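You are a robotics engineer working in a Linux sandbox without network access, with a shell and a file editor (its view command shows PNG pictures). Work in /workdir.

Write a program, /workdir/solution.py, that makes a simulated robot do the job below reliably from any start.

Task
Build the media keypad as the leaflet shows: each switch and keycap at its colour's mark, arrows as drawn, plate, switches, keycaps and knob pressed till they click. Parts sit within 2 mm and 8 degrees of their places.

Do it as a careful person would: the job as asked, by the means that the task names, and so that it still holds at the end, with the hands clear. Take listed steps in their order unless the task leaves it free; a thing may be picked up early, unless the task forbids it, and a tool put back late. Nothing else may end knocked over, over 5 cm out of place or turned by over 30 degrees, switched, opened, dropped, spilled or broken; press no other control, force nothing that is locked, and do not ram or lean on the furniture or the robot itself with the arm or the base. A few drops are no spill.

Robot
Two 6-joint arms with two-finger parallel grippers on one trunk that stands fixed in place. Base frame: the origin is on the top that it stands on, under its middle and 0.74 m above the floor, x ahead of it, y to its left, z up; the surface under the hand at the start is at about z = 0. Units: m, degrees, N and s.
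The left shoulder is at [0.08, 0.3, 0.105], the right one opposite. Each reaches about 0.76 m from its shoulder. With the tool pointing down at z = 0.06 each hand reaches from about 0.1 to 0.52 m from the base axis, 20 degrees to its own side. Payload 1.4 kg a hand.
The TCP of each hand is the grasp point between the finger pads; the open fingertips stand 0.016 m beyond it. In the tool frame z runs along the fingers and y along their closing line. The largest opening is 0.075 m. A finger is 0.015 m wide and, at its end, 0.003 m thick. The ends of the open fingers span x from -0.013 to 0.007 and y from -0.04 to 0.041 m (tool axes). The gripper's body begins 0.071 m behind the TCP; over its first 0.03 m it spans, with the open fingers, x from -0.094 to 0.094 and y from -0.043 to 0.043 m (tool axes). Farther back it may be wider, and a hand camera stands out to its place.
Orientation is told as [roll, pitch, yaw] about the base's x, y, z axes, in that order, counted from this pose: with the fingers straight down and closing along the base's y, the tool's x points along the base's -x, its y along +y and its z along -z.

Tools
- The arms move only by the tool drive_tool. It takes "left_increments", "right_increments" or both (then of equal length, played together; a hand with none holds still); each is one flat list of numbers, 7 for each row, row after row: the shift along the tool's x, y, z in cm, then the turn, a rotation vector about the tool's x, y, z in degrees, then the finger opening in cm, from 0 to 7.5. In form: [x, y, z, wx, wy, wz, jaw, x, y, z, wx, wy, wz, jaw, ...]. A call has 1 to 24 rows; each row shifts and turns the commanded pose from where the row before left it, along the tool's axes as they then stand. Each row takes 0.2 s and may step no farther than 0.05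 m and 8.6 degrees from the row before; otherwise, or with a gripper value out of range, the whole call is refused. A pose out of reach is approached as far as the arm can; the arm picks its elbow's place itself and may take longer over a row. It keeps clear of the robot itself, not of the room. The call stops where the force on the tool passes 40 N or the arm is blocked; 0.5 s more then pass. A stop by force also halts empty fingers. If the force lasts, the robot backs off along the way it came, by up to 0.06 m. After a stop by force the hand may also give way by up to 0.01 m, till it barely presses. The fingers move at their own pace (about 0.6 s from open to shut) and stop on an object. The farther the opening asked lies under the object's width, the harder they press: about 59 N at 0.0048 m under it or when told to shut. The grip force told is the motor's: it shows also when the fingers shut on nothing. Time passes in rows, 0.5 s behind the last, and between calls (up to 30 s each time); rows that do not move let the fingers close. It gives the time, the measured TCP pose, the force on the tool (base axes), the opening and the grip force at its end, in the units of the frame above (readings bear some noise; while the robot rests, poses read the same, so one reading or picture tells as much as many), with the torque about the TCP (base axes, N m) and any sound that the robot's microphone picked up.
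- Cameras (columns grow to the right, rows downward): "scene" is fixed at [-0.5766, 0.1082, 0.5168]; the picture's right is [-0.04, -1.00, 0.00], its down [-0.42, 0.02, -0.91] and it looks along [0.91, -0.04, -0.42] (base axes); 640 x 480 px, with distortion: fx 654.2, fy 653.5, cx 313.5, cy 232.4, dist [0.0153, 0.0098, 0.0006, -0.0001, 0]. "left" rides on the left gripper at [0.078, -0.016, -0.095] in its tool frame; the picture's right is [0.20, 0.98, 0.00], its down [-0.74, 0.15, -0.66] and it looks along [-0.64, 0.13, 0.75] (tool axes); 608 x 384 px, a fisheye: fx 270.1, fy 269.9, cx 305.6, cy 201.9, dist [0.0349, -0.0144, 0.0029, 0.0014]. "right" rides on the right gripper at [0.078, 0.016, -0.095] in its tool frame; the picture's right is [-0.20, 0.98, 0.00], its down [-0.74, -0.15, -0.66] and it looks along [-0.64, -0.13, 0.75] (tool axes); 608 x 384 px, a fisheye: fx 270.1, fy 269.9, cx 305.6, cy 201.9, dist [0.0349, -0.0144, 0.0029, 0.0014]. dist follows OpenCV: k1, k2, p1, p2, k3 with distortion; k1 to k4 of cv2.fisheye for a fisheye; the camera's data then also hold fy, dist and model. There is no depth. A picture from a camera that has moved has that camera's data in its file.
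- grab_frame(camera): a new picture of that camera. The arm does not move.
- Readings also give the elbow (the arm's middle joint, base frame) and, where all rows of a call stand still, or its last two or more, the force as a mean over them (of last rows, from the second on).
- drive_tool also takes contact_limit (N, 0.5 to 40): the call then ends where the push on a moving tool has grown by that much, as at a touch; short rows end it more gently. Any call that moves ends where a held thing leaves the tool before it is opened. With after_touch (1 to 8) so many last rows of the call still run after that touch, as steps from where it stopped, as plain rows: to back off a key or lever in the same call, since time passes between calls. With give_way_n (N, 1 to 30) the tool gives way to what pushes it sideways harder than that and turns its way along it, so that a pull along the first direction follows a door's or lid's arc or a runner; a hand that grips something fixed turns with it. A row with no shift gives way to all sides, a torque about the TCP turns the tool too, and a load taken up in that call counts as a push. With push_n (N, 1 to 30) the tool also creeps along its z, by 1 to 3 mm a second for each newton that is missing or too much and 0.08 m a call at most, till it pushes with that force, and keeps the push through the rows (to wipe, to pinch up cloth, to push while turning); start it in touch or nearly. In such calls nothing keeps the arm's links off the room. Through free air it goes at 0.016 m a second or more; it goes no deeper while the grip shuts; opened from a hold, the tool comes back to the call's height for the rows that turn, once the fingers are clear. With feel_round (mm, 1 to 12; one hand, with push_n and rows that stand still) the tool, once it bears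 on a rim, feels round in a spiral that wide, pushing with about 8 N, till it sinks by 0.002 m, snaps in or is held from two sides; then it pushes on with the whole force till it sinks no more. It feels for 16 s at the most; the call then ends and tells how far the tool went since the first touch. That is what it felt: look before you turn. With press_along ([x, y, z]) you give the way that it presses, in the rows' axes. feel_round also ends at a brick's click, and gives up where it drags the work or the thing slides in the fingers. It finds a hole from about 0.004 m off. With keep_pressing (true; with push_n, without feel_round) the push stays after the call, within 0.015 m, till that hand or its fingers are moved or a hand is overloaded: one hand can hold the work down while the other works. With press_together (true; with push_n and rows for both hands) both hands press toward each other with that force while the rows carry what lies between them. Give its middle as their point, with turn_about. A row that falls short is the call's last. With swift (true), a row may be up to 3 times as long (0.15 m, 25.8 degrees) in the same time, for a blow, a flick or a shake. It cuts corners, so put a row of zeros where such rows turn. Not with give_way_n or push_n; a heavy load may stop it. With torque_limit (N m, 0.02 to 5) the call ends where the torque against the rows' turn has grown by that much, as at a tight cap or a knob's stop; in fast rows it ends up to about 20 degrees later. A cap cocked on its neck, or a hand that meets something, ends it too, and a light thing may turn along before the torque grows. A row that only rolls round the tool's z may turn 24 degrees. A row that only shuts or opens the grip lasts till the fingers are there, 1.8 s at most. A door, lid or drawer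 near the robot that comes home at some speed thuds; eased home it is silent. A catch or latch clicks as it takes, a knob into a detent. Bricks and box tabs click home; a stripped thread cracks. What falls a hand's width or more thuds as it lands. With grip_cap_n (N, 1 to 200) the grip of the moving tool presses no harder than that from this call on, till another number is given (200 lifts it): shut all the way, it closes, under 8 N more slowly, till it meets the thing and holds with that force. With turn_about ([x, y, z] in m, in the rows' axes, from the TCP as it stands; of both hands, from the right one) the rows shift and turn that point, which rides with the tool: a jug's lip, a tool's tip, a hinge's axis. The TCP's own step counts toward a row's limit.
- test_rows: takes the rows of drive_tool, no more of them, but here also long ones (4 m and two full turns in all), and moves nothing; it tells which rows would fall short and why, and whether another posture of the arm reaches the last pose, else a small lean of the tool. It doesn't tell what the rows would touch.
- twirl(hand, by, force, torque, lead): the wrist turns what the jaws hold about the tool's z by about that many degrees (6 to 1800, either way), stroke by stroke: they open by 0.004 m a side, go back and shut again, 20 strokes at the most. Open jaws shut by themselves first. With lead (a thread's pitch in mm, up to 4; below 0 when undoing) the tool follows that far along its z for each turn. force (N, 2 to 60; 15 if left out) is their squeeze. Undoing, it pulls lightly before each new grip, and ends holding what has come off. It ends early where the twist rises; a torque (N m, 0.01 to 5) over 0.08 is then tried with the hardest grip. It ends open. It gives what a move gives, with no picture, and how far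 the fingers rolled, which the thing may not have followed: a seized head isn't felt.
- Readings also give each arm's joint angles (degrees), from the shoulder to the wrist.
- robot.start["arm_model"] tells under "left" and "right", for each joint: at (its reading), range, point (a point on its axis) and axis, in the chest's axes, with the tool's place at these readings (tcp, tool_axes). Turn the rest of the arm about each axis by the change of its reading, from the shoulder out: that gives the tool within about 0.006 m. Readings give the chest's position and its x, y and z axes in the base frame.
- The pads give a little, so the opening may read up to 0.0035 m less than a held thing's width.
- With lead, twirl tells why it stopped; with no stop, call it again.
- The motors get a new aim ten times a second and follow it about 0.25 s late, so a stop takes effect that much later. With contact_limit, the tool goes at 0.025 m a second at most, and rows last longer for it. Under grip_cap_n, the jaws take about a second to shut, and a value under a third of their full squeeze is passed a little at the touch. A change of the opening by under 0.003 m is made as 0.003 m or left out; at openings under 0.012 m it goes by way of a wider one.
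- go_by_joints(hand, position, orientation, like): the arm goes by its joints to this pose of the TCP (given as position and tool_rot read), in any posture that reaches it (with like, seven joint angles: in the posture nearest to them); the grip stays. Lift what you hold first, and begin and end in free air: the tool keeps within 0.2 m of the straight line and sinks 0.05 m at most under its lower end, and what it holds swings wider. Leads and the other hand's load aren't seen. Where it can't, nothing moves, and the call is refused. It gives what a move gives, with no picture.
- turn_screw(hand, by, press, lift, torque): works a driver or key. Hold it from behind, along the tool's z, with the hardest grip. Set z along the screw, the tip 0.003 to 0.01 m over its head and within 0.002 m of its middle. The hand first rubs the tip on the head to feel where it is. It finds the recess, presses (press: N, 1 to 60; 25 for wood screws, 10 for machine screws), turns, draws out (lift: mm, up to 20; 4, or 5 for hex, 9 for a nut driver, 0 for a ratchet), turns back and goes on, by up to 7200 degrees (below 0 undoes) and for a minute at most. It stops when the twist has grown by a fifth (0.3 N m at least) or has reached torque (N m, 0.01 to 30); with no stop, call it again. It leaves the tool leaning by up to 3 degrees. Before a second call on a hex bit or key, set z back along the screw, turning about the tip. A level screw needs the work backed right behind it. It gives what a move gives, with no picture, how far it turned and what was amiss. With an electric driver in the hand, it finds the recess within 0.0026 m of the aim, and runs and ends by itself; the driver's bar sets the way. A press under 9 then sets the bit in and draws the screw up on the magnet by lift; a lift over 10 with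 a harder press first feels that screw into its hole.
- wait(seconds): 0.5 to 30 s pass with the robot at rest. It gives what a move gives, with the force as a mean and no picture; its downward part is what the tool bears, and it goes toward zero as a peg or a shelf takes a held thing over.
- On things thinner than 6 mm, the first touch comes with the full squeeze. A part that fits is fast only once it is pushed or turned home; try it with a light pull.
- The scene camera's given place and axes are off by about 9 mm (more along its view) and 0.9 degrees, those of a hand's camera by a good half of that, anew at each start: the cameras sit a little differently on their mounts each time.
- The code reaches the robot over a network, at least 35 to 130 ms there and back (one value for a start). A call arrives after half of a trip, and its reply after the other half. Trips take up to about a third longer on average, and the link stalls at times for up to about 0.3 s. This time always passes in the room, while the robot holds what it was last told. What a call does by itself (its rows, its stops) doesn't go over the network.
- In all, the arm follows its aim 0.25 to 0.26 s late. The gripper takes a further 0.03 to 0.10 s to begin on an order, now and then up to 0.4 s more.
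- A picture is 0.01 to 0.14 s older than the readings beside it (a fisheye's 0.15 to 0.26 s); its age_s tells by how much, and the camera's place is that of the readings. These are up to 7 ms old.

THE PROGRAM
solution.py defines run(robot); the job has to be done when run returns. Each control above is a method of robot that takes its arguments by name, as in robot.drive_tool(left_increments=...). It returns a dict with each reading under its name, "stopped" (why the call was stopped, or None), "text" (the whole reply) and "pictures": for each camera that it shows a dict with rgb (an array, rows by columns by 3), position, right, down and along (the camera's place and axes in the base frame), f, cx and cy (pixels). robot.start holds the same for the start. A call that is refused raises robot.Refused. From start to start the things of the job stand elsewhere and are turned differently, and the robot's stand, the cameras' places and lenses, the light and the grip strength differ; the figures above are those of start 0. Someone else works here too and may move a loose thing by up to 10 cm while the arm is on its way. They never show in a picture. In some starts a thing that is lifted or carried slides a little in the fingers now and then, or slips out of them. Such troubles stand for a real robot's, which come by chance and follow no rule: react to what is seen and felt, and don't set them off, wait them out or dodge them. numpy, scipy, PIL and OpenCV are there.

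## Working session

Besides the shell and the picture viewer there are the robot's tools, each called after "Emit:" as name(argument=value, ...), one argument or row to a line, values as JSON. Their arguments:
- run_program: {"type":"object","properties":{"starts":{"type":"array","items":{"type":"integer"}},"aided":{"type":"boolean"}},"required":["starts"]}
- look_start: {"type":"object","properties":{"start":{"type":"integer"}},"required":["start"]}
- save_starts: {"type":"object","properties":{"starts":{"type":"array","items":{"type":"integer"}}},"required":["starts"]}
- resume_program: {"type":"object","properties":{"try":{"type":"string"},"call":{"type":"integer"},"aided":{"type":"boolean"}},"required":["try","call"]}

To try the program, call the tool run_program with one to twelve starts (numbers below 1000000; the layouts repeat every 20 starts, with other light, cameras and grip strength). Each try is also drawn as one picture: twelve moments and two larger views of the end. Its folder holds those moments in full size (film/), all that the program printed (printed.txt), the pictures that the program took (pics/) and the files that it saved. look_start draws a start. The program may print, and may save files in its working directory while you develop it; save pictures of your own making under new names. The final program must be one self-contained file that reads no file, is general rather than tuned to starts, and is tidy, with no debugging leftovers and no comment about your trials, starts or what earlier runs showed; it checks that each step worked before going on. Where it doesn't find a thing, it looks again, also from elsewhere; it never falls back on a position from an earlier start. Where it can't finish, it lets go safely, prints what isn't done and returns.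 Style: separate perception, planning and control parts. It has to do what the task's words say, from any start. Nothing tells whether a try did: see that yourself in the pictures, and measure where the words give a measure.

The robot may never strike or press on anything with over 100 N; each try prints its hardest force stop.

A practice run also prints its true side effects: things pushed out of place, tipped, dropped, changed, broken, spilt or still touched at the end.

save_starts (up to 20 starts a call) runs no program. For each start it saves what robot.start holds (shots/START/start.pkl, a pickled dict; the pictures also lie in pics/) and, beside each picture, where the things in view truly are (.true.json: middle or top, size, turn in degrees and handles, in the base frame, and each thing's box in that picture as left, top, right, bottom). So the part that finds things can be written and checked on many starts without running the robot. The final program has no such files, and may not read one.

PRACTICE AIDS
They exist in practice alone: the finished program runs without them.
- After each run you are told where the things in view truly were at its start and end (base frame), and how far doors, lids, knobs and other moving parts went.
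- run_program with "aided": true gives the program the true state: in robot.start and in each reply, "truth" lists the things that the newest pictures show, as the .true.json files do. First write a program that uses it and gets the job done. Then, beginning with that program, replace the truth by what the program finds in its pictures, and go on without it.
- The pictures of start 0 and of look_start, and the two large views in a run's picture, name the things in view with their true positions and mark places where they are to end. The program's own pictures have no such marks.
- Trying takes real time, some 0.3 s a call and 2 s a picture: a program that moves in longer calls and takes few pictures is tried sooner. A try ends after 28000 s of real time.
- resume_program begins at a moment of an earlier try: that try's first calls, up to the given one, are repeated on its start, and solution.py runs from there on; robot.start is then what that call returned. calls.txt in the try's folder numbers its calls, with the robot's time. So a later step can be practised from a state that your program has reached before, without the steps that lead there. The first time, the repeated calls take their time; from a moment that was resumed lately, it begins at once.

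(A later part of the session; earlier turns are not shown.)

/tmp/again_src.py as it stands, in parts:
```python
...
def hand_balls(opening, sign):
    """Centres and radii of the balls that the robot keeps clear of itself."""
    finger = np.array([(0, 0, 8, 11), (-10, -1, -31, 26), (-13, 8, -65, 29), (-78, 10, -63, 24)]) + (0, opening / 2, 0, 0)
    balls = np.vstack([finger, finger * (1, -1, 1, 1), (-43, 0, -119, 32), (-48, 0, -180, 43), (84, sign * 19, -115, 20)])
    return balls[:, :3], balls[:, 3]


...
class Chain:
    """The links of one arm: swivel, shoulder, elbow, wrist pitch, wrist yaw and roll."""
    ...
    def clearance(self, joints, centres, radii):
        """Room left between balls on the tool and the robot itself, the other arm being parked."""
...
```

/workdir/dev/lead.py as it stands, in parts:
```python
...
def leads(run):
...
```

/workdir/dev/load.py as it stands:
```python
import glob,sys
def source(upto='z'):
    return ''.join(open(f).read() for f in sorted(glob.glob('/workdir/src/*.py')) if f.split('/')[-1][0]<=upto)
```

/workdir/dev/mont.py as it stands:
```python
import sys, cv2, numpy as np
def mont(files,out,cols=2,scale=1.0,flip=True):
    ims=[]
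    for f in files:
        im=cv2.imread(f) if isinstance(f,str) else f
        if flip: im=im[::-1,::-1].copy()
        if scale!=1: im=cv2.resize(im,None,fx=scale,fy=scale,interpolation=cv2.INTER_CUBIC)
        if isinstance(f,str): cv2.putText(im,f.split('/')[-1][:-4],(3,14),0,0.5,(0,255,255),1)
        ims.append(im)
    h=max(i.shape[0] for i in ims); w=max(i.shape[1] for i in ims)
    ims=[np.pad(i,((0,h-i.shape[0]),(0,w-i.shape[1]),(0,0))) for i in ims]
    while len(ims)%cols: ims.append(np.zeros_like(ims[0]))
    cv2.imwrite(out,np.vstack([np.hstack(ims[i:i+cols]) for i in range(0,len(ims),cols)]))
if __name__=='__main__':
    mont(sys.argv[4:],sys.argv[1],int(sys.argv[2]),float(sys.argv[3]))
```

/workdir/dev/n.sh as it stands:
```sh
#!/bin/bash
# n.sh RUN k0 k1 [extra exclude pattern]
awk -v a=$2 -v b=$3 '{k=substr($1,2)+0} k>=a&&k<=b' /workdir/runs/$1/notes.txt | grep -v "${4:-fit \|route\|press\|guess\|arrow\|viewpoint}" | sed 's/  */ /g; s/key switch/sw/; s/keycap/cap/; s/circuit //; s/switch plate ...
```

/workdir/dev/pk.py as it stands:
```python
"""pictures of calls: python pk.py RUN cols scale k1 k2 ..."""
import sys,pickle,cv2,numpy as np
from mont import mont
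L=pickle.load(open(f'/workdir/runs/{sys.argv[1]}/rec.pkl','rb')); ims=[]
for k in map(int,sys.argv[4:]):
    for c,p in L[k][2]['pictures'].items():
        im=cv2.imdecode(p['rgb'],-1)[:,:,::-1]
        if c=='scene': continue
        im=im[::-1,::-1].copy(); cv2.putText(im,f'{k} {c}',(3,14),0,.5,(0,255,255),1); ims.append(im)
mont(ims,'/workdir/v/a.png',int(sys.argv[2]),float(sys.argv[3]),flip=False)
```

Emit:
run_program(
  starts=[56,53,48,60,61,65,67,69,70,71,72,73],
  aided=true,
)

```text
start 56: the program ran to its end; ended at 1481 s after 1243 calls; force stops 0; side effects: none; picture: runs/020_start56/film.png
truly, at the start (base frame, m): keypad case middle [0.256, 0.178, 0.012], turned 106.0 degrees; circuit board middle [0.381, 0.41, 0.018], turned 128.0 degrees; switch plate middle [0.526, 0.168, 0.016], turned -136.0 degrees; red key switch middle [0.226, -0.147, 0.009], turned 54.0 degrees; yellow key switch middle [0.289, -0.061, 0.009], turned -129.0 degrees; green key switch middle [0.044, -0.133, 0.009], turned 36.0 degrees; blue key switch middle [0.186, -0.026, 0.014], turned -135.0 degrees; purple key switch middle [0.26, -0.104, 0.009], turned 175.0 degrees; red keycap middle [0.142, 0.077, 0.006], turned 166.0 degrees; yellow keycap middle [0.07, -0.083, 0.006], turned -111.0 degrees; green keycap middle [0.18, 0.049, 0.006], turned 156.0 degrees; blue keycap middle [-0.05, -0.068, 0.006], turned -9.0 degrees; purple keycap middle [0.123, 0.126, 0.006], turned 65.0 degrees; volume knob middle [0.354, 0.039, 0.008], turned -118.0 degrees; board rest middle [0.33, 0.351, 0.007], turned -154.0 degrees; computer mouse middle [0.272, -0.421, 0.019], turned -120.0 degrees
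truly, at the end (base frame, m): keypad case middle [0.257, 0.178, 0.012], turned 106.0 degrees; circuit board middle [0.256, 0.178, 0.025], turned 106.0 degrees; switch plate middle [0.257, 0.178, 0.019], turned 106.0 degrees; red key switch middle [0.274, 0.116, 0.023], turned -74.0 degrees; yellow key switch middle [0.268, 0.139, 0.023], turned 105.0 degrees; green key switch middle [0.261, 0.161, 0.023], turned 106.0 degrees; blue key switch middle [0.255, 0.183, 0.023], turned -163.0 degrees; purple key switch middle [0.249, 0.205, 0.023], turned 106.0 degrees; red keycap middle [0.274, 0.116, 0.034], turned -163.0 degrees; yellow keycap middle [0.268, 0.139, 0.034], turned 107.0 degrees; green keycap middle [0.261, 0.161, 0.034], turned 106.0 degrees; blue keycap middle [0.255, 0.183, 0.034], turned 107.0 degrees; purple keycap middle [0.249, 0.205, 0.034], turned 17.0 degrees; volume knob middle [0.24, 0.234, 0.031], turned 111.0 degrees; computer mouse middle [0.272, -0.421, 0.019], turned -120.0 degrees; board rest middle [0.33, 0.351, 0.007], turned -154.0 degrees
Trying again: the purple key switch has turned in the fingers.
Trying again: the purple key switch has turned in the fingers.
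Trying again: the left hand does not follow its aim.
Trying again: the purple key switch has turned in the fingers.
Trying again: the purple key switch does not go in.
Trying again: the left hand does not follow its aim.
Trying again: the purple key switch does not go in.
Trying again: something lies where the part was to be set down.
Trying again: something lies where the part was to be set down.
Trying again: something lies where the part was to be set down.
Trying again: something lies where the part was to be set down.
Trying again: something lies where the part was to be set down.
The keypad is built.
cpu 92 calls 1244

start 53: the program ran to its end; ended at 787 s after 700 calls; force stops 0; side effects: none; picture: runs/020_start53/film.png
truly, at the start (base frame, m): keypad case middle [0.361, 0.101, 0.012], turned 105.0 degrees; circuit board middle [0.307, 0.351, 0.02], turned -18.0 degrees; switch plate middle [0.53, 0.216, 0.016], turned -111.0 degrees; red key switch middle [0.219, -0.082, 0.009], turned 66.0 degrees; yellow key switch middle [0.227, 0.096, 0.009], turned -82.0 degrees; green key switch middle [0.125, -0.063, 0.008], turned -7.0 degrees; blue key switch middle [0.27, -0.104, 0.009], turned 48.0 degrees; purple key switch middle [0.205, -0.002, 0.014], turned -136.0 degrees; red keycap middle [0.213, 0.165, 0.006], turned -36.0 degrees; yellow keycap middle [0.1, -0.077, 0.006], turned -132.0 degrees; green keycap middle [0.158, 0.099, 0.006], turned 179.0 degrees; blue keycap middle [0.097, 0.003, 0.006], turned -88.0 degrees; purple keycap middle [0.084, 0.145, 0.006], turned -122.0 degrees; volume knob middle [0.328, -0.045, 0.008], turned 166.0 degrees; board rest middle [0.37, 0.358, 0.007], turned -127.0 degrees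; plate rest middle [0.53, 0.216, 0.007], turned -111.0 degrees
truly, at the end (base frame, m): keypad case middle [0.361, 0.101, 0.012], turned 105.0 degrees; circuit board middle [0.36, 0.102, 0.025], turned 105.0 degrees; switch plate middle [0.361, 0.101, 0.019], turned 105.0 degrees; red key switch middle [0.377, 0.039, 0.023], turned 16.0 degrees; yellow key switch middle [0.371, 0.062, 0.023], turned -76.0 degrees; green key switch middle [0.365, 0.084, 0.023], turned -75.0 degrees; blue key switch middle [0.359, 0.106, 0.023], turned 16.0 degrees; purple key switch middle [0.353, 0.128, 0.023], turned -75.0 degrees; red keycap middle [0.377, 0.039, 0.034], turned 16.0 degrees; yellow keycap middle [0.371, 0.062, 0.034], turned 105.0 degrees; green keycap middle [0.365, 0.084, 0.034], turned 105.0 degrees; blue keycap middle [0.359, 0.106, 0.034], turned 106.0 degrees; purple keycap middle [0.353, 0.128, 0.034], turned -165.0 degrees; volume knob middle [0.345, 0.158, 0.031], turned 31.0 degrees; computer mouse middle [0.307, -0.386, 0.019], turned -120.0 degrees; board rest middle [0.37, 0.358, 0.007], turned -127.0 degrees
The keypad is built.
cpu 58 calls 701

start 48: the program ran to its end; ended at 1100 s after 885 calls; force stops 0; side effects: none; picture: runs/020_start48/film.png
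truly, at the start (base frame, m): keypad case middle [0.338, -0.114, 0.012], turned 15.0 degrees; circuit board middle [0.171, 0.061, 0.016], turned 6.0 degrees; switch plate middle [0.366, 0.095, 0.016], turned -83.0 degrees; red key switch middle [0.379, -0.416, 0.014], turned -101.0 degrees; yellow key switch middle [0.302, -0.303, 0.009], turned -97.0 degrees; green key switch middle [0.44, -0.447, 0.009], turned 127.0 degrees; blue key switch middle [0.391, -0.349, 0.014], turned -101.0 degrees; purple key switch middle [0.385, -0.383, 0.014], turned -101.0 degrees; red keycap middle [0.151, -0.228, 0.006], turned 71.0 degrees; yellow keycap middle [0.239, -0.286, 0.006], turned 25.0 degrees; green keycap middle [0.238, -0.193, 0.006], turned 132.0 degrees; blue keycap middle [0.363, -0.537, 0.006], turned 83.0 degrees; purple keycap middle [0.246, -0.416, 0.006], turned -28.0 degrees; volume knob middle [0.398, -0.199, 0.008], turned 101.0 degrees; switch holder middle [0.385, -0.383, 0.004], turned -101.0 degrees; headphones middle [0.63, 0.284, 0.037], turned -102.0 degrees
truly, at the end (base frame, m): keypad case middle [0.338, -0.115, 0.012], turned 14.0 degrees; circuit board middle [0.338, -0.115, 0.025], turned 14.0 degrees; switch plate middle [0.338, -0.115, 0.019], turned 14.0 degrees; red key switch middle [0.276, -0.13, 0.023], turned -76.0 degrees; yellow key switch middle [0.299, -0.125, 0.023], turned -76.0 degrees; green key switch middle [0.321, -0.119, 0.023], turned 103.0 degrees; blue key switch middle [0.343, -0.114, 0.023], turned 14.0 degrees; purple key switch middle [0.366, -0.108, 0.023], turned -76.0 degrees; red keycap middle [0.276, -0.13, 0.034], turned 104.0 degrees; yellow keycap middle [0.299, -0.125, 0.034], turned 14.0 degrees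; green keycap middle [0.321, -0.119, 0.034], turned 13.0 degrees; blue keycap middle [0.343, -0.114, 0.034], turned 14.0 degrees; purple keycap middle [0.366, -0.108, 0.034], turned 14.0 degrees; volume knob middle [0.394, -0.101, 0.031], turned 61.0 degrees; board rest middle [0.258, 0.142, 0.007], turned -77.0 degrees; switch holder middle [0.382, -0.382, 0.004], turned -101.0 degrees
Trying again: the circuit board does not lie as it did.
Trying again: the circuit board does not lie as it did.
Trying again: the fingers did not close on the yellow key switch as they should.
Trying again: the red keycap does not lie as it did.
Trying again: the volume knob has turned in the fingers.
Trying again: the volume knob has turned in the fingers.
Trying again: the volume knob has turned in the fingers.
Trying again: the volume knob has turned in the fingers.
Trying again: the volume knob has turned in the fingers.
Trying again: the volume knob has turned in the fingers.
Trying again: the volume knob has turned in the fingers.
The keypad is built.
cpu 77 calls 886

start 60: the program ran to its end; ended at 724 s after 620 calls; force stops 0; side effects: none; picture: runs/020_start60/film.png
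truly, at the start (base frame, m): keypad case middle [0.371, 0.094, 0.012], turned -58.0 degrees; circuit board middle [0.298, 0.303, 0.01], turned -109.0 degrees; switch plate middle [0.521, 0.183, 0.016], turned -116.0 degrees; red key switch middle [0.372, -0.048, 0.009], turned 75.0 degrees; yellow key switch middle [0.336, 0.007, 0.009], turned -16.0 degrees; green key switch middle [0.2, -0.087, 0.009], turned -148.0 degrees; blue key switch middle [0.293, -0.009, 0.009], turned -56.0 degrees; purple key switch middle [0.156, 0.024, 0.009], turned 88.0 degrees; red keycap middle [0.139, 0.121, 0.006], turned -179.0 degrees; yellow keycap middle [0.035, 0.092, 0.006], turned -155.0 degrees; green keycap middle [0.213, 0.157, 0.006], turned -26.0 degrees; blue keycap middle [0.171, -0.167, 0.006], turned 175.0 degrees; purple keycap middle [0.202, 0.06, 0.006], turned -126.0 degrees; volume knob middle [0.278, 0.076, 0.008], turned -132.0 degrees; board rest middle [0.473, 0.297, 0.007], turned -153.0 degrees; computer mouse middle [0.272, -0.421, 0.019], turned -120.0 degrees
truly, at the end (base frame, m): keypad case middle [0.372, 0.093, 0.012], turned -58.0 degrees; circuit board middle [0.371, 0.094, 0.025], turned -58.0 degrees; switch plate middle [0.372, 0.093, 0.019], turned -58.0 degrees; red key switch middle [0.338, 0.148, 0.023], turned -147.0 degrees; yellow key switch middle [0.35, 0.128, 0.023], turned 32.0 degrees; green key switch middle [0.362, 0.109, 0.023], turned 123.0 degrees; blue key switch middle [0.374, 0.089, 0.023], turned -58.0 degrees; purple key switch middle [0.386, 0.07, 0.023], turned 32.0 degrees; red keycap middle [0.338, 0.148, 0.034], turned -58.0 degrees; yellow keycap middle [0.35, 0.128, 0.034], turned -58.0 degrees; green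 keycap middle [0.362, 0.109, 0.034], turned -58.0 degrees; blue keycap middle [0.374, 0.089, 0.034], turned -62.0 degrees; purple keycap middle [0.386, 0.07, 0.034], turned -148.0 degrees; volume knob middle [0.402, 0.044, 0.031], turned -40.0 degrees; computer mouse middle [0.272, -0.421, 0.019], turned -120.0 degrees; switch holder middle [0.162, -0.05, 0.004], turned -135.0 degrees
The keypad is built.
cpu 51 calls 621

start 61: the program ran to its end; ended at 772 s after 673 calls; force stops 0; side effects: none; picture: runs/020_start61/film.png
truly, at the start (base frame, m): keypad case middle [0.322, 0.419, 0.012], turned 95.0 degrees; circuit board middle [0.405, 0.045, 0.01], turned -134.0 degrees; switch plate middle [0.542, 0.308, 0.016], turned -129.0 degrees; red key switch middle [0.217, -0.132, 0.009], turned -70.0 degrees; yellow key switch middle [0.268, 0.081, 0.009], turned 179.0 degrees; green key switch middle [0.258, -0.146, 0.009], turned -144.0 degrees; blue key switch middle [0.312, -0.063, 0.009], turned 32.0 degrees; purple key switch middle [0.197, -0.015, 0.014], turned -135.0 degrees; red keycap middle [0.305, 0.057, 0.006], turned 98.0 degrees; yellow keycap middle [0.184, -0.086, 0.006], turned -142.0 degrees; green keycap middle [0.172, 0.092, 0.006], turned -32.0 degrees; blue keycap middle [0.106, -0.09, 0.006], turned 109.0 degrees; purple keycap middle [0.092, 0.002, 0.006], turned 83.0 degrees; volume knob middle [0.291, 0.117, 0.008], turned -123.0 degrees; board rest middle [0.452, 0.339, 0.007], turned -135.0 degrees; computer mouse middle [0.307, -0.386, 0.019], turned -120.0 degrees
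truly, at the end (base frame, m): keypad case middle [0.322, 0.42, 0.012], turned 95.0 degrees; circuit board middle [0.322, 0.419, 0.025], turned 95.0 degrees; switch plate middle [0.322, 0.42, 0.019], turned 95.0 degrees; red key switch middle [0.327, 0.356, 0.023], turned -85.0 degrees; yellow key switch middle [0.325, 0.379, 0.023], turned -175.0 degrees; green key switch middle [0.323, 0.402, 0.023], turned 6.0 degrees; blue key switch middle [0.322, 0.425, 0.023], turned -85.0 degrees; purple key switch middle [0.32, 0.448, 0.023], turned -175.0 degrees; red keycap middle [0.327, 0.356, 0.034], turned 5.0 degrees; yellow keycap middle [0.325, 0.379, 0.034], turned 95.0 degrees; green keycap middle [0.323, 0.402, 0.034], turned 95.0 degrees; blue keycap middle [0.322, 0.425, 0.034], turned 95.0 degrees; purple keycap middle [0.32, 0.448, 0.034], turned -176.0 degrees; volume knob middle [0.317, 0.477, 0.031], turned 35.0 degrees; computer mouse middle [0.307, -0.386, 0.019], turned -120.0 degrees; board rest middle [0.452, 0.339, 0.007], turned -135.0 degrees
Trying again: the volume knob does not lie as it did.
The keypad is built.
cpu 52 calls 674

start 65: the program ran to its end; ended at 1319 s after 901 calls; force stops 0; side effects: none; picture: runs/020_start65/film.png
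truly, at the start (base frame, m): keypad case middle [0.352, -0.171, 0.012], turned -170.0 degrees; circuit board middle [0.144, -0.01, 0.01], turned 97.0 degrees; switch plate middle [0.378, 0.053, 0.016], turned -102.0 degrees; red key switch middle [0.356, -0.352, 0.009], turned 93.0 degrees; yellow key switch middle [0.208, -0.151, 0.009], turned -159.0 degrees; blue key switch middle [0.3, -0.337, 0.014], turned -90.0 degrees; purple key switch middle [0.148, -0.201, 0.009], turned 84.0 degrees; red keycap middle [0.134, -0.153, 0.006], turned -154.0 degrees; yellow keycap middle [0.158, -0.437, 0.006], turned -117.0 degrees; green keycap middle [0.23, -0.107, 0.006], turned 158.0 degrees; blue keycap middle [0.348, -0.396, 0.006], turned -64.0 degrees; purple keycap middle [0.224, -0.354, 0.006], turned 112.0 degrees; volume knob middle [0.442, -0.306, 0.008], turned 175.0 degrees; switch holder middle [0.3, -0.371, 0.004], turned -90.0 degrees; headphones middle [0.63, 0.284, 0.037], turned -102.0 degrees; plate rest middle [0.378, 0.053, 0.007], turned -102.0 degrees
truly, at the end (base frame, m): keypad case middle [0.352, -0.171, 0.012], turned -170.0 degrees; circuit board middle [0.352, -0.171, 0.025], turned -170.0 degrees; switch plate middle [0.352, -0.171, 0.019], turned -170.0 degrees; red key switch middle [0.415, -0.16, 0.023], turned -81.0 degrees; yellow key switch middle [0.392, -0.164, 0.023], turned 99.0 degrees; green key switch middle [0.14, -0.328, 0.009], turned 170.0 degrees; blue key switch middle [0.3, -0.337, 0.014], turned -90.0 degrees; purple key switch middle [0.148, -0.201, 0.009], turned 84.0 degrees; red keycap middle [0.134, -0.153, 0.006], turned -154.0 degrees; yellow keycap middle [0.158, -0.437, 0.006], turned -117.0 degrees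; green keycap middle [0.23, -0.107, 0.006], turned 158.0 degrees; purple keycap middle [0.224, -0.354, 0.006], turned 112.0 degrees; volume knob middle [0.442, -0.306, 0.008], turned 175.0 degrees; switch holder middle [0.3, -0.371, 0.004], turned -90.0 degrees; board rest middle [0.23, 0.059, 0.007], turned -90.0 degrees; plate rest middle [0.378, 0.053, 0.007], turned -102.0 degrees
Trying again: the red key switch slipped out of the fingers.
Trying again: the red key switch slipped out of the fingers.
Trying again: the hand does not get down to the green key switch.
Trying again: the hand does not get down to the green key switch.
Trying again: the hand does not get down to the green key switch.
Trying again: the right arm was stopped on its way.
Trying again: the right arm was stopped on its way.
Trying again: the hand does not get down to the green key switch.
Trying again: the right arm was stopped on its way.
Trying again: the right arm was stopped on its way.
Trying again: the hand does not get down to the green key switch.
Trying again: the right arm was stopped on its way.
Trying again: the right arm was stopped on its way.
Trying again: the right arm was stopped on its way.
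Trying again: the right arm was stopped on its way.
Trying again: the right arm was stopped on its way.
Trying again: the hand does not get down to the green key switch.
Trying again: the right arm was stopped on its way.
Trying again: the right arm was stopped on its way.
Trying again: the right arm was stopped on its way.
Trying again: the right arm was stopped on its way.
Trying again: the right arm was stopped on its way.
Trying again: the right arm was stopped on its way.
Trying again: the right arm was stopped on its way.
Trying again: there is no way to bring the green key switch to its place.
Trying again: the hand does not get down to the green key switch.
Trying again: the hand does not get down to the green key switch.
Trying again: the hand does not get down to the green key switch.
Trying again: the right arm was stopped on its way.
Trying again: the right arm was stopped on its way.
Trying again: the hand does not get down to the green key switch.
Trying again: the right arm was stopped on its way.
Not finished, since the green key switch could not be mounted. Not mounted: green key switch, blue key switch, purple key switch, red keycap, yellow keycap, green keycap, blue keycap, purple keycap, volume knob.
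cpu 132 calls 902

start 67: the program ran to its end; ended at 844 s after 572 calls; force stops 0; side effects: none; picture: runs/020_start67/film.png
truly, at the start (base frame, m): keypad case middle [0.413, -0.042, 0.012], turned 115.0 degrees; circuit board middle [0.167, 0.445, 0.01], turned -43.0 degrees; switch plate middle [0.371, 0.341, 0.016], turned -69.0 degrees; red key switch middle [0.381, 0.08, 0.009], turned 136.0 degrees; yellow key switch middle [0.378, 0.146, 0.009], turned -20.0 degrees; green key switch middle [0.228, 0.052, 0.009], turned 36.0 degrees; blue key switch middle [0.163, 0.118, 0.009], turned -136.0 degrees; purple key switch middle [0.26, 0.087, 0.009], turned -84.0 degrees; red keycap middle [0.182, 0.052, 0.006], turned -46.0 degrees; yellow keycap middle [0.19, -0.025, 0.006], turned -96.0 degrees; green keycap middle [0.277, 0.302, 0.006], turned -49.0 degrees; blue keycap middle [0.232, -0.025, 0.006], turned -80.0 degrees; purple keycap middle [0.091, 0.105, 0.006], turned -76.0 degrees; volume knob middle [0.296, 0.164, 0.008], turned -44.0 degrees; plate rest middle [0.371, 0.341, 0.007], turned -69.0 degrees; leaflet middle [0.6, 0.315, 0.133], turned -84.0 degrees
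truly, at the end (base frame, m): keypad case middle [0.413, -0.042, 0.012], turned 115.0 degrees; circuit board middle [0.413, -0.043, 0.025], turned 115.0 degrees; switch plate middle [0.413, -0.042, 0.019], turned 115.0 degrees; red key switch middle [0.44, -0.1, 0.023], turned 114.0 degrees; yellow key switch middle [0.422, 0.075, 0.008], turned 11.0 degrees; green key switch middle [0.228, 0.052, 0.009], turned 36.0 degrees; blue key switch middle [0.163, 0.118, 0.009], turned -136.0 degrees; purple key switch middle [0.26, 0.087, 0.009], turned -84.0 degrees; red keycap middle [0.182, 0.052, 0.006], turned -46.0 degrees; yellow keycap middle [0.19, -0.025, 0.006], turned -96.0 degrees; green keycap middle [0.277, 0.302, 0.006], turned -49.0 degrees; blue keycap middle [0.232, -0.025, 0.006], turned -80.0 degrees; purple keycap middle [0.091, 0.105, 0.006], turned -76.0 degrees; volume knob middle [0.296, 0.164, 0.008], turned -44.0 degrees; plate rest middle [0.371, 0.341, 0.007], turned -69.0 degrees; board rest middle [0.226, 0.533, 0.007], turned -76.0 degrees
Trying again: the yellow key switch slipped out of the fingers.
Not finished, since the yellow key switch is not to be found. Not mounted: yellow key switch, green key switch, blue key switch, purple key switch, red keycap, yellow keycap, green keycap, blue keycap, purple keycap, volume knob.
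cpu 76 calls 573

start 69: the program ran to its end; ended at 804 s after 715 calls; force stops 0; side effects: none; picture: runs/020_start69/film.png
truly, at the start (base frame, m): keypad case middle [0.331, 0.039, 0.012], turned 122.0 degrees; circuit board middle [0.269, 0.422, 0.012], turned -121.0 degrees; switch plate middle [0.478, 0.179, 0.016], turned -128.0 degrees; red key switch middle [0.2, 0.074, 0.009], turned -167.0 degrees; yellow key switch middle [0.071, 0.095, 0.009], turned -46.0 degrees; green key switch middle [0.309, -0.106, 0.009], turned 137.0 degrees; blue key switch middle [0.232, 0.125, 0.009], turned 95.0 degrees; purple key switch middle [0.162, -0.05, 0.014], turned -135.0 degrees; red keycap middle [0.173, 0.21, 0.006], turned -36.0 degrees; yellow keycap middle [0.056, -0.088, 0.006], turned -166.0 degrees; green keycap middle [0.156, 0.138, 0.006], turned 136.0 degrees; blue keycap middle [-0.022, -0.118, 0.006], turned -140.0 degrees; volume knob middle [0.237, -0.105, 0.008], turned 75.0 degrees; plate rest middle [0.478, 0.179, 0.007], turned -128.0 degrees; board rest middle [0.256, 0.331, 0.007], turned -129.0 degrees; computer mouse middle [0.272, -0.421, 0.019], turned -120.0 degrees
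truly, at the end (base frame, m): keypad case middle [0.331, 0.038, 0.012], turned 122.0 degrees; circuit board middle [0.331, 0.038, 0.025], turned 122.0 degrees; switch plate middle [0.331, 0.038, 0.019], turned 122.0 degrees; red key switch middle [0.365, -0.016, 0.023], turned 122.0 degrees; yellow key switch middle [0.353, 0.004, 0.023], turned -58.0 degrees; green key switch middle [0.341, 0.023, 0.023], turned 32.0 degrees; blue key switch middle [0.328, 0.043, 0.023], turned 32.0 degrees; purple key switch middle [0.316, 0.062, 0.023], turned -57.0 degrees; red keycap middle [0.365, -0.016, 0.034], turned 33.0 degrees; yellow keycap middle [0.353, 0.004, 0.034], turned 121.0 degrees; green keycap middle [0.341, 0.023, 0.034], turned 124.0 degrees; blue keycap middle [0.328, 0.043, 0.034], turned 121.0 degrees; purple keycap middle [0.316, 0.062, 0.034], turned -148.0 degrees; volume knob middle [0.3, 0.087, 0.031], turned -8.0 degrees; board rest middle [0.256, 0.331, 0.007], turned -129.0 degrees; computer mouse middle [0.272, -0.421, 0.019], turned -120.0 degrees
Trying again: the red keycap does not lie as it did.
Trying again: the keypad case does not lie as it did.
Trying again: the volume knob has turned in the fingers.
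Trying again: the volume knob has turned in the fingers.
Trying again: the volume knob has turned in the fingers.
The keypad is built.
cpu 56 calls 716

start 70: the program ran to its end; ended at 831 s after 731 calls; force stops 0; side effects: none; picture: runs/020_start70/film.png
truly, at the start (base frame, m): keypad case middle [0.276, 0.043, 0.012], turned 15.0 degrees; circuit board middle [0.182, 0.32, 0.01], turned -97.0 degrees; switch plate middle [0.344, 0.234, 0.016], turned -92.0 degrees; red key switch middle [0.171, -0.257, 0.009], turned 42.0 degrees; yellow key switch middle [0.348, -0.131, 0.009], turned 49.0 degrees; green key switch middle [0.404, -0.272, 0.009], turned -177.0 degrees; blue key switch middle [0.3, -0.137, 0.014], turned -90.0 degrees; purple key switch middle [0.353, -0.199, 0.009], turned 27.0 degrees; red keycap middle [0.093, -0.001, 0.006], turned -49.0 degrees; yellow keycap middle [0.213, -0.13, 0.006], turned -68.0 degrees; green keycap middle [0.23, -0.053, 0.006], turned 108.0 degrees; blue keycap middle [0.245, -0.283, 0.006], turned 128.0 degrees; purple keycap middle [0.358, -0.093, 0.006], turned -159.0 degrees; volume knob middle [0.332, -0.048, 0.008], turned 159.0 degrees; plate rest middle [0.344, 0.234, 0.007], turned -92.0 degrees; board rest middle [0.254, 0.262, 0.007], turned -71.0 degrees
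truly, at the end (base frame, m): keypad case middle [0.276, 0.043, 0.012], turned 15.0 degrees; circuit board middle [0.276, 0.043, 0.025], turned 15.0 degrees; switch plate middle [0.276, 0.043, 0.019], turned 15.0 degrees; red key switch middle [0.214, 0.027, 0.023], turned 103.0 degrees; yellow key switch middle [0.236, 0.033, 0.023], turned 14.0 degrees; green key switch middle [0.259, 0.038, 0.023], turned -76.0 degrees; blue key switch middle [0.281, 0.044, 0.023], turned -76.0 degrees; purple key switch middle [0.303, 0.05, 0.023], turned -75.0 degrees; red keycap middle [0.214, 0.027, 0.034], turned 15.0 degrees; yellow keycap middle [0.236, 0.033, 0.034], turned 15.0 degrees; green keycap middle [0.259, 0.038, 0.034], turned 14.0 degrees; blue keycap middle [0.281, 0.044, 0.034], turned 15.0 degrees; purple keycap middle [0.303, 0.05, 0.034], turned -165.0 degrees; volume knob middle [0.332, 0.058, 0.031], turned 119.0 degrees; board rest middle [0.254, 0.262, 0.007], turned -71.0 degrees; plate rest middle [0.344, 0.234, 0.007], turned -92.0 degrees
The keypad is built.
cpu 53 calls 732

start 71: the program ran to its end; ended at 932 s after 848 calls; force stops 0; side effects: none; picture: runs/020_start71/film.png
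truly, at the start (base frame, m): keypad case middle [0.386, 0.095, 0.012], turned -29.0 degrees; circuit board middle [0.281, 0.299, 0.01], turned -20.0 degrees; switch plate middle [0.581, 0.253, 0.016], turned -156.0 degrees; red key switch middle [0.223, -0.037, 0.009], turned 144.0 degrees; yellow key switch middle [0.262, 0.178, 0.009], turned -21.0 degrees; green key switch middle [0.192, -0.135, 0.009], turned 23.0 degrees; blue key switch middle [0.205, -0.002, 0.014], turned -137.0 degrees; purple key switch middle [0.181, -0.025, 0.014], turned -137.0 degrees; red keycap middle [0.17, 0.101, 0.006], turned 134.0 degrees; yellow keycap middle [0.12, 0.109, 0.006], turned -149.0 degrees; green keycap middle [0.17, 0.253, 0.006], turned -34.0 degrees; blue keycap middle [0.229, -0.104, 0.006], turned -83.0 degrees; purple keycap middle [0.059, 0.149, 0.006], turned -113.0 degrees; volume knob middle [0.441, -0.02, 0.008], turned 131.0 degrees; board rest middle [0.452, 0.339, 0.007], turned -135.0 degrees; computer mouse middle [0.307, -0.386, 0.019], turned -120.0 degrees
truly, at the end (base frame, m): keypad case middle [0.387, 0.094, 0.012], turned -29.0 degrees; circuit board middle [0.386, 0.094, 0.025], turned -29.0 degrees; switch plate middle [0.387, 0.094, 0.019], turned -29.0 degrees; red key switch middle [0.331, 0.125, 0.023], turned 152.0 degrees; yellow key switch middle [0.351, 0.114, 0.023], turned -120.0 degrees; green key switch middle [0.371, 0.103, 0.023], turned 60.0 degrees; blue key switch middle [0.391, 0.092, 0.023], turned 152.0 degrees; purple key switch middle [0.411, 0.081, 0.023], turned -119.0 degrees; red keycap middle [0.331, 0.125, 0.034], turned 152.0 degrees; yellow keycap middle [0.351, 0.114, 0.034], turned -29.0 degrees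; green keycap middle [0.371, 0.103, 0.034], turned -29.0 degrees; blue keycap middle [0.391, 0.092, 0.034], turned -30.0 degrees; purple keycap middle [0.411, 0.081, 0.034], turned -119.0 degrees; volume knob middle [0.437, 0.066, 0.031], turned 160.0 degrees; computer mouse middle [0.307, -0.386, 0.019], turned -120.0 degrees; board rest middle [0.452, 0.339, 0.007], turned -135.0 degrees
Trying again: the yellow key switch slipped out of the fingers.
Trying again: the hand does not get down to the green key switch.
Trying again: the right arm was stopped on its way.
The keypad is built.
cpu 67 calls 849

start 72: the program ran to its end; ended at 1438 s after 1282 calls; force stops 0; side effects: none; picture: runs/020_start72/film.png
truly, at the start (base frame, m): keypad case middle [0.365, 0.137, 0.012], turned -128.0 degrees; circuit board middle [0.293, 0.293, 0.01], turned -74.0 degrees; switch plate middle [0.537, 0.278, 0.016], turned -152.0 degrees; red key switch middle [0.234, -0.108, 0.009], turned 81.0 degrees; yellow key switch middle [0.239, 0.087, 0.009], turned 153.0 degrees; green key switch middle [0.184, -0.081, 0.009], turned 56.0 degrees; blue key switch middle [0.288, -0.004, 0.009], turned 18.0 degrees; purple key switch middle [0.224, -0.047, 0.009], turned 129.0 degrees; red keycap middle [0.16, 0.079, 0.006], turned 70.0 degrees; yellow keycap middle [0.082, 0.111, 0.006], turned -166.0 degrees; green keycap middle [0.196, 0.115, 0.006], turned 10.0 degrees; purple keycap middle [0.147, 0.147, 0.006], turned -113.0 degrees; volume knob middle [0.351, 0.033, 0.008], turned -113.0 degrees; board rest middle [0.452, 0.339, 0.007], turned -135.0 degrees; computer mouse middle [0.307, -0.386, 0.019], turned -120.0 degrees; plate rest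 middle [0.537, 0.278, 0.007], turned -152.0 degrees
truly, at the end (base frame, m): keypad case middle [0.356, 0.129, 0.012], turned -119.0 degrees; circuit board middle [0.355, 0.13, 0.025], turned -119.0 degrees; switch plate middle [0.356, 0.129, 0.019], turned -119.0 degrees; red key switch middle [0.387, 0.185, 0.023], turned 152.0 degrees; yellow key switch middle [0.376, 0.165, 0.023], turned 61.0 degrees; green key switch middle [0.364, 0.145, 0.023], turned -30.0 degrees; blue key switch middle [0.353, 0.125, 0.023], turned 61.0 degrees; purple key switch middle [0.342, 0.105, 0.023], turned 61.0 degrees; red keycap middle [0.387, 0.185, 0.034], turned -29.0 degrees; yellow keycap middle [0.376, 0.165, 0.034], turned -119.0 degrees; green keycap middle [0.364, 0.145, 0.034], turned -119.0 degrees; blue keycap middle [0.353, 0.125, 0.034], turned -119.0 degrees; purple keycap middle [0.342, 0.105, 0.034], turned 150.0 degrees; volume knob middle [0.327, 0.079, 0.031], turned -169.0 degrees; computer mouse middle [0.307, -0.386, 0.019], turned -120.0 degrees; board rest middle [0.452, 0.339, 0.007], turned -135.0 degrees
Trying again: the volume knob has turned in the fingers.
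Trying again: the volume knob has turned in the fingers.
Trying again: the keypad does not lie as it did.
Trying again: the volume knob has turned in the fingers.
Trying again: the keypad does not lie as it did.
The keypad is built.
cpu 78 calls 1283

start 73: the program ran to its end; ended at 807 s after 710 calls; force stops 0; side effects: none; picture: runs/020_start73/film.png
truly, at the start (base frame, m): keypad case middle [0.361, 0.101, 0.012], turned 105.0 degrees; circuit board middle [0.307, 0.351, 0.02], turned -18.0 degrees; switch plate middle [0.53, 0.216, 0.016], turned -111.0 degrees; red key switch middle [0.219, -0.082, 0.009], turned 66.0 degrees; yellow key switch middle [0.227, 0.096, 0.009], turned -82.0 degrees; green key switch middle [0.125, -0.063, 0.008], turned -7.0 degrees; blue key switch middle [0.27, -0.104, 0.009], turned 48.0 degrees; purple key switch middle [0.205, -0.002, 0.014], turned -136.0 degrees; red keycap middle [0.213, 0.165, 0.006], turned -36.0 degrees; yellow keycap middle [0.1, -0.077, 0.006], turned -132.0 degrees; green keycap middle [0.158, 0.099, 0.006], turned 179.0 degrees; blue keycap middle [0.097, 0.003, 0.006], turned -88.0 degrees; purple keycap middle [0.084, 0.145, 0.006], turned -122.0 degrees; volume knob middle [0.328, -0.045, 0.008], turned 166.0 degrees; board rest middle [0.37, 0.358, 0.007], turned -127.0 degrees; plate rest middle [0.53, 0.216, 0.007], turned -111.0 degrees
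truly, at the end (base frame, m): keypad case middle [0.361, 0.101, 0.012], turned 105.0 degrees; circuit board middle [0.36, 0.101, 0.025], turned 105.0 degrees; switch plate middle [0.361, 0.101, 0.019], turned 105.0 degrees; red key switch middle [0.377, 0.039, 0.023], turned 105.0 degrees; yellow key switch middle [0.371, 0.062, 0.023], turned 15.0 degrees; green key switch middle [0.365, 0.084, 0.023], turned -76.0 degrees; blue key switch middle [0.359, 0.106, 0.023], turned 15.0 degrees; purple key switch middle [0.354, 0.128, 0.023], turned -165.0 degrees; red keycap middle [0.377, 0.039, 0.034], turned 15.0 degrees; yellow keycap middle [0.371, 0.062, 0.034], turned 104.0 degrees; green keycap middle [0.365, 0.084, 0.034], turned 105.0 degrees; blue keycap middle [0.359, 0.106, 0.034], turned 105.0 degrees; purple keycap middle [0.354, 0.128, 0.034], turned -165.0 degrees; volume knob middle [0.345, 0.157, 0.031], turned -126.0 degrees; computer mouse middle [0.307, -0.386, 0.019], turned -120.0 degrees; board rest middle [0.37, 0.358, 0.007], turned -127.0 degrees
Trying again: the fingers did not close on the circuit board as they should.
The keypad is built.
cpu 56 calls 711
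```

```bash
cd /workdir; ls -d runs/*start5 runs/*start25 runs/*start45; for r in runs/*start5 runs/*start25 runs/*start45; do grep -h "green key switch" $r/notes.txt 2>/dev/null| grep "leg\|GRIP\|HITCH\|FOUND\|SEATED" | head -8 | cut -c1-150; done; echo; dev/n.sh 020_start65 0 2000 "fit \|guess\|arrow\|viewpoint\|press" | grep -A1 "green sw\|TEXT None right" | grep -v "^--" | head -70 | cut -c1-150
```

```text
runs/004_start5
runs/009_start25
runs/018_start45
[237 314] FOUND green key switch [ 134.8 -331.1    0.5] yaw 79 tilt 2 | true [ 140. -328.    9.] yaw 170 tilt 0
[237 314] leg green key switch right cost 36.21 21.48 tilt 45.0 to [ 365.39 -173.     14.33] SEAT
[256 337] GRIP green key switch 0.0 [-2.37 -2.07 11.85]
[258 339] HITCH the fingers did not close on the green key switch as they should
[261 345] FOUND green key switch [ 134.2 -332.3    2.3] yaw 79 tilt 2 | true [ 140. -328.    9.] yaw 170 tilt 0
[261 345] leg green key switch right cost 44.2 29.49 tilt 45.0 to [ 365.4  -173.     14.33] SEAT
[279 370] GRIP green key switch 4.3 [-2.55 -1.1   5.88]
[281 372] HITCH the fingers did not close on the green key switch as they should

[90 149] FOUND green sw [ 137.2 -333.8 2.5] yaw 82 tilt 31 | true [ 140. -328. 9.] yaw 170 tilt 0
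[90 149] LEAFLET (array([ 530., -113.]), -3, 'centre', array([ 626., -119.])) 137.71 | true [ 617. -113. 133.] yaw -92 tilt 0
[523 727] leg green sw right cost 43.24 25.08 tilt 45.0 to [ 367.87 -168.1 14.7 ] SEAT
[524 728] route right [-11.14 16.89 125.27 82.13 94.01 -0.62] costs [2.1]
[538 743] HITCH the hand does not get down to the green sw
[538 743] leg green sw right cost 56.55 38.39 tilt 45.0 to [ 367.93 -168.11 14.7 ] SEAT
[539 745] route right [-12.57 16.43 125.45 82.41 93.12 -3.11] costs [3.2]
[552 758] HITCH the hand does not get down to the green sw
[552 758] leg green sw right cost 67.96 49.81 tilt 45.0 to [ 367.95 -168.13 14.7 ] SEAT
[553 760] route right [-12.58 16.39 125.48 82.43 93.08 -3.31] costs [5.39]
[571 781] HITCH the hand does not get down to the green sw
[571 781] leg green sw right cost 77.0 56.79 tilt 30.0 to [300. 0. 1.03] STOPOVER
[572 783] route right [-70.61 -12.24 140.23 76.41 77.47 24.27] costs [3.49]
[573 788] TEXT None right hand out of reach, approached as far as the arm can: row 22 (row 22: the arm would meet the robot's body; short by 0.004 m a
[574 789] HITCH the right arm was stopped on its way
[596 826] FOUND green sw [ 138.4 -328.7 1.5] yaw -10 tilt 1 | true [ 140. -328. 9.] yaw 170 tilt 0
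[596 826] leg green sw right cost 85.34 64.47 tilt 30.0 to [300. 0. 0.] STOPOVER
[596 826] route right [-70.14 -10.64 139.88 76.37 77.49 24.64] costs [4.74]
[597 832] TEXT None right hand out of reach, approached as far as the arm can: row 18 (row 18: the arm would meet the robot's body; short by 0.004 m a
[598 833] HITCH the right arm was stopped on its way
[604 842] FOUND green sw [ 138.7 -328.3 1.6] yaw 79 tilt 2 | true [ 140. -328. 9.] yaw 170 tilt 0
[604 842] leg green sw right cost 88.57 65.21 tilt 45.0 to [ 220. -160. 0.] STOPOVER
[604 842] route right [-15.09 15.04 125.85 81.99 91.86 -6.07] costs [3.91]
[620 861] HITCH the hand does not get down to the green sw
[620 861] leg green sw right cost 94.46 75.1 tilt 15.0 to [300. 0. 0.] STOPOVER
[621 863] route right [-63.83 -26.82 142.47 75.82 81.54 33.19] costs [2.2]
[622 867] TEXT None right hand out of reach, approached as far as the arm can: row 18 (row 18: the arm would meet the robot's body; short by 0.013 m a
[623 868] HITCH the right arm was stopped on its way
[629 877] FOUND green sw [ 138.8 -329.6 2.4] yaw 80 tilt 1 | true [ 140. -328. 9.] yaw 170 tilt 0
[629 877] leg green sw right cost 106.18 85.31 tilt 30.0 to [300. 0. 0.] STOPOVER
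[629 877] route right [ 45.53 -18.65 144.81 77.41 105.91 -33.48] costs [2.68]
[630 881] TEXT None right hand out of reach, approached as far as the arm can: row 12 (row 12: the arm would meet the robot's body; short by 0.01 m an
[631 882] HITCH the right arm was stopped on its way
[653 915] FOUND green sw [ 139. -328.2 0.6] yaw 78 tilt 1 | true [ 140. -328. 9.] yaw 170 tilt 0
[653 915] leg green sw right cost 106.41 83.05 tilt 45.0 to [ 220. -160. 0.] STOPOVER
[653 915] route right [-14.54 15.24 125.93 81.82 92.1 -4.22] costs [4.98]
[671 936] HITCH the hand does not get down to the green sw
[671 936] leg green sw right cost 113.41 92.55 tilt 30.0 to [300. 0. 0.] STOPOVER
[672 939] route right [ 46.26 -17.59 144.89 77.04 105.97 -32.39] costs [2.34]
[673 943] TEXT None right hand out of reach, approached as far as the arm can: row 20 (row 20: the arm would meet the robot's body; short by 0.004 m a
[674 944] HITCH the right arm was stopped on its way
[679 950] FOUND green sw [ 137.9 -328.4 1.5] yaw 80 tilt 2 | true [ 140. -328. 9.] yaw 170 tilt 0
[679 950] leg green sw right cost 106.28 86.92 tilt 15.0 to [300. 0. 0.] STOPOVER
[679 950] route right [-62.14 -25.63 142.02 75.84 82.32 35.19] costs [2.]
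[681 959] TEXT None right hand out of reach, approached as far as the arm can: row 8 (row 8: the arm would meet the robot's body; short by 0.009 m and
[682 960] HITCH the right arm was stopped on its way
[688 971] FOUND green sw [ 138.8 -329. 2.5] yaw 79 tilt 2 | true [ 140. -328. 9.] yaw 170 tilt 0
[688 971] leg green sw right cost 108.36 106.72 tilt 15.0 to [ 368.63 -168.7 15.03] SEAT
[688 971] route right [ -23.12 -41.7 142.55 83.76 75.12 -105.31] costs [2.35]
[689 975] TEXT None right hand out of reach, approached as far as the arm can: row 10 (row 10: the arm would meet the robot's body; short by 0.006 m a
[690 976] HITCH the right arm was stopped on its way
[696 986] FOUND green sw [ 138.5 -329.3 1.8] yaw -9 tilt 2 | true [ 140. -328. 9.] yaw 170 tilt 0
[696 986] leg green sw right cost 116.59 95.73 tilt 30.0 to [300. 0. 0.] STOPOVER
[696 986] route right [-68.73 -11.87 139.77 76.48 78.03 25.63] costs [2.]
[697 990] TEXT None right hand out of reach, approached as far as the arm can: row 11 (row 11: the arm would meet the robot's body; short by 0.004 m a
[698 991] HITCH the right arm was stopped on its way
[703 996] FOUND green sw [ 139.2 -328.7 2.6] yaw -11 tilt 2 | true [ 140. -328. 9.] yaw 170 tilt 0
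[703 996] leg green sw right cost 106.19 85.33 tilt 30.0 to [300. 0. 0.] STOPOVER
[703 996] route right [ 44.46 -15.42 143.8 77.26 105.78 -34.19] costs [2.]
[705 1004] TEXT None right hand out of reach, approached as far as the arm can: row 4 (row 4: the arm would meet the robot's body; short by 0.015 m an
[706 1005] HITCH the right arm was stopped on its way
[712 1013] FOUND green sw [ 138.5 -329.4 1.4] yaw 80 tilt 2 | true [ 140. -328. 9.] yaw 170 tilt 0
[712 1013] leg green sw right cost 129.84 106.48 tilt 45.0 to [ 220. -160. 0.] STOPOVER
[712 1013] route right [-12.26 16.75 125.44 82.56 93.26 -2.87] costs [2.]
[728 1033] HITCH the hand does not get down to the green sw
[728 1033] leg green sw right cost 133.26 131.63 tilt 15.0 to [ 368.66 -168.66 15.05] SEAT
[729 1035] route right [ -20.93 -44.61 143.58 83.44 76.04 -103.73] costs [3.24]
[730 1039] TEXT None right hand out of reach, approached as far as the arm can: row 19 (row 19: the arm would meet the robot's body; short by 0.011 m 
[731 1040] HITCH the right arm was stopped on its way
[737 1050] FOUND green sw [ 138.9 -328.9 2.1] yaw -9 tilt 2 | true [ 140. -328. 9.] yaw 170 tilt 0
```

```bash
cd /workdir; grep -h "green key switch" runs/018_start45/notes.txt | grep "leg\|GRIP\|HITCH\|FOUND\|SEATED" | sed -n 9,30p | cut -c1-150; cd dev; python - <<'E'
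from lead import *
a=leads('020_start65')
L=pickle.load(open('/workdir/runs/020_start65/rec.pkl','rb'))
for r in a['right']:
    if 524<=r[0]<=539 or 612<=r[0]<=620: 
        d=L[int(r[0])][2]; print(int(r[0]),int(r[1]),r[2:8].round(1),r[8:],d['right_contact_force'],d['right_position'],'clear %.0f'%Chain('right').clearance(r[None,2:8],*hand_balls(29,1))[0])
print([k for k in range(520,640) if L[k][0]=='grab_frame'])
E
python pk.py 020_start65 2 1.2 527 533 596 604
```

```text
[284 378] FOUND green key switch [ 134.9 -333.3    2.3] yaw -10 tilt 32 | true [ 144. -330.    8.] yaw 169 tilt 31
[284 378] leg green key switch right cost 3.4 2.75 tilt 0.0 to [ 365.45 -172.95   14.33] SEAT
[302 400] GRIP green key switch 13.4 [-2.41  1.4  -0.75]
[305 402] leg green key switch right cost 0.79 0.0 tilt 2.21 to [ 365.52 -172.9    14.32] SEAT
[331 432] SEATED green key switch True [ 0.2 -0.5 -0.6 -0.1 -1.   1. ] [ 369. -168.   23.] yaw -80 tilt 0
524 1 [21.5 28.5 79.1 70.9 89.9  9.8] [ 0.07 -0.73 -0.24  0.17  0.   -0.  ] [1.8, 0.4, -0.1] [0.3925, -0.1611, 0.0788] clear 127
525 12 [-10.9  16.6 125.8  81.7  94.2  -0.4] [-0.4  -0.24 -0.06  0.69 -0.41 -0.51] [2.4, -0.5, 0.0] [0.1501, -0.3302, 0.0589] clear 0
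526 -1 [-10.6  16.7 125.8  81.7  94.3  -0.4] [ 0.05 -0.21  0.07  0.01  0.06  0.02] [0.4, -1.3, 0.5] [0.1502, -0.33, 0.0587] clear 0
527 1 [-10.6  16.7 125.7  81.7  94.3  -0.5] [ 0.06 -0.2   0.07 -0.01  0.07  0.08] [-0.9, 0.9, 0.0] [0.1502, -0.33, 0.0588] clear 0
529 4 [-12.4  21.  127.9  75.8  93.6  -2.5] [-0.26  0.24  0.19 -0.22 -0.42 -0.56] [-0.1, 0.0, -0.3] [0.1475, -0.332, 0.0332] clear -1
530 1 [-12.4  21.  127.9  75.8  93.6  -2.5] [-0.24  0.24  0.17 -0.22 -0.44 -0.55] [0.2, 0.3, 0.6] [0.1474, -0.3321, 0.0332] clear -1
532 2 [-12.7  21.9 128.2  74.8  93.2  -3.2] [-0.29  0.83  0.46 -1.37 -0.14 -0.26] [-0.5, -0.2, 2.9] [0.1474, -0.3317, 0.0287] clear -0
533 1 [-12.8  21.9 128.2  74.8  93.2  -3.2] [-0.18  0.83  0.47 -1.37 -0.15 -0.26] [1.2, -1.0, 4.4] [0.1474, -0.3319, 0.0287] clear -0
535 3 [-12.9  22.1 128.1  74.8  93.2  -3.6] [-0.02  1.2   0.3  -1.34 -0.05  0.26] [0.4, -0.3, 4.7] [0.1474, -0.3322, 0.0284] clear -0
536 3 [-12.9  22.4 127.9  75.2  93.1  -3.6] [-0.06  1.05  0.54 -1.66  0.03  0.23] [0.0, -0.4, 4.8] [0.1475, -0.3319, 0.0291] clear -0
537 3 [-13.1  22.9 127.5  75.6  93.   -3.8] [ 0.16  1.07  0.9  -1.9   0.13  0.43] [1.8, -0.4, 8.1] [0.1477, -0.3322, 0.0298] clear 0
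538 3 [-13.   23.5 127.1  76.2  92.9  -3.9] [ 0.06  1.33  1.31 -2.17  0.16  0.55] [4.1, -1.9, 8.3] [0.1479, -0.332, 0.0309] clear 1
539 5 [-12.7  17.4 124.3  85.1  92.9  -3.6] [-0.09 -0.39 -0.58  0.63  0.04  0.24] [-1.2, -1.3, -1.4] [0.1481, -0.331, 0.0696] clear -0
612 2 [-14.1  21.1 128.7  73.8  92.1  -5.9] [ 0.43  0.8   0.14 -0.67  0.32  0.67] [1.1, 0.3, 4.2] [0.1478, -0.333, 0.0261] clear -2
613 1 [-14.1  21.1 128.7  73.8  92.1  -5.8] [ 0.42  0.81  0.15 -0.69  0.31  0.61] [1.0, 0.0, 3.8] [0.1478, -0.333, 0.0262] clear -1
615 3 [-14.2  21.3 128.5  74.1  92.4  -6.3] [ 0.3   0.81  0.26 -1.05 -0.09 -0.15] [1.7, -0.5, 4.2] [0.1475, -0.3341, 0.0268] clear -1
616 3 [-14.   21.5 128.4  74.2  92.3  -6.2] [ 0.12  1.09  0.35 -1.   -0.44 -0.22] [0.5, -1.3, 3.4] [0.1476, -0.3336, 0.027] clear -1
617 3 [-13.8  21.9 128.1  74.6  92.4  -5.7] [-0.08  0.86  0.62 -1.27 -0.39 -0.75] [0.8, -1.0, 4.9] [0.1478, -0.3331, 0.0273] clear -1
618 3 [-13.8  22.1 128.   74.7  92.5  -5.7] [-0.11  1.33  0.75 -1.23 -0.47 -0.74] [1.2, -1.1, 6.3] [0.1478, -0.3332, 0.0277] clear -1
619 3 [-13.8  22.2 127.9  74.8  92.5  -5.7] [-0.06  1.55  0.79 -1.19 -0.48 -0.76] [1.6, 0.6, 7.1] [0.1477, -0.3334, 0.0278] clear -1
620 3 [-14.   22.5 127.7  75.2  92.6  -5.7] [ 0.1   1.34  1.08 -1.54 -0.43 -0.75] [1.4, 0.7, 6.7] [0.1479, -0.3341, 0.0287] clear -0
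[523, 528, 531, 534, 543, 546, 549, 557, 560, 563, 579, 583, 587, 591, 596, 604, 608, 611, 614, 629, 636]
```

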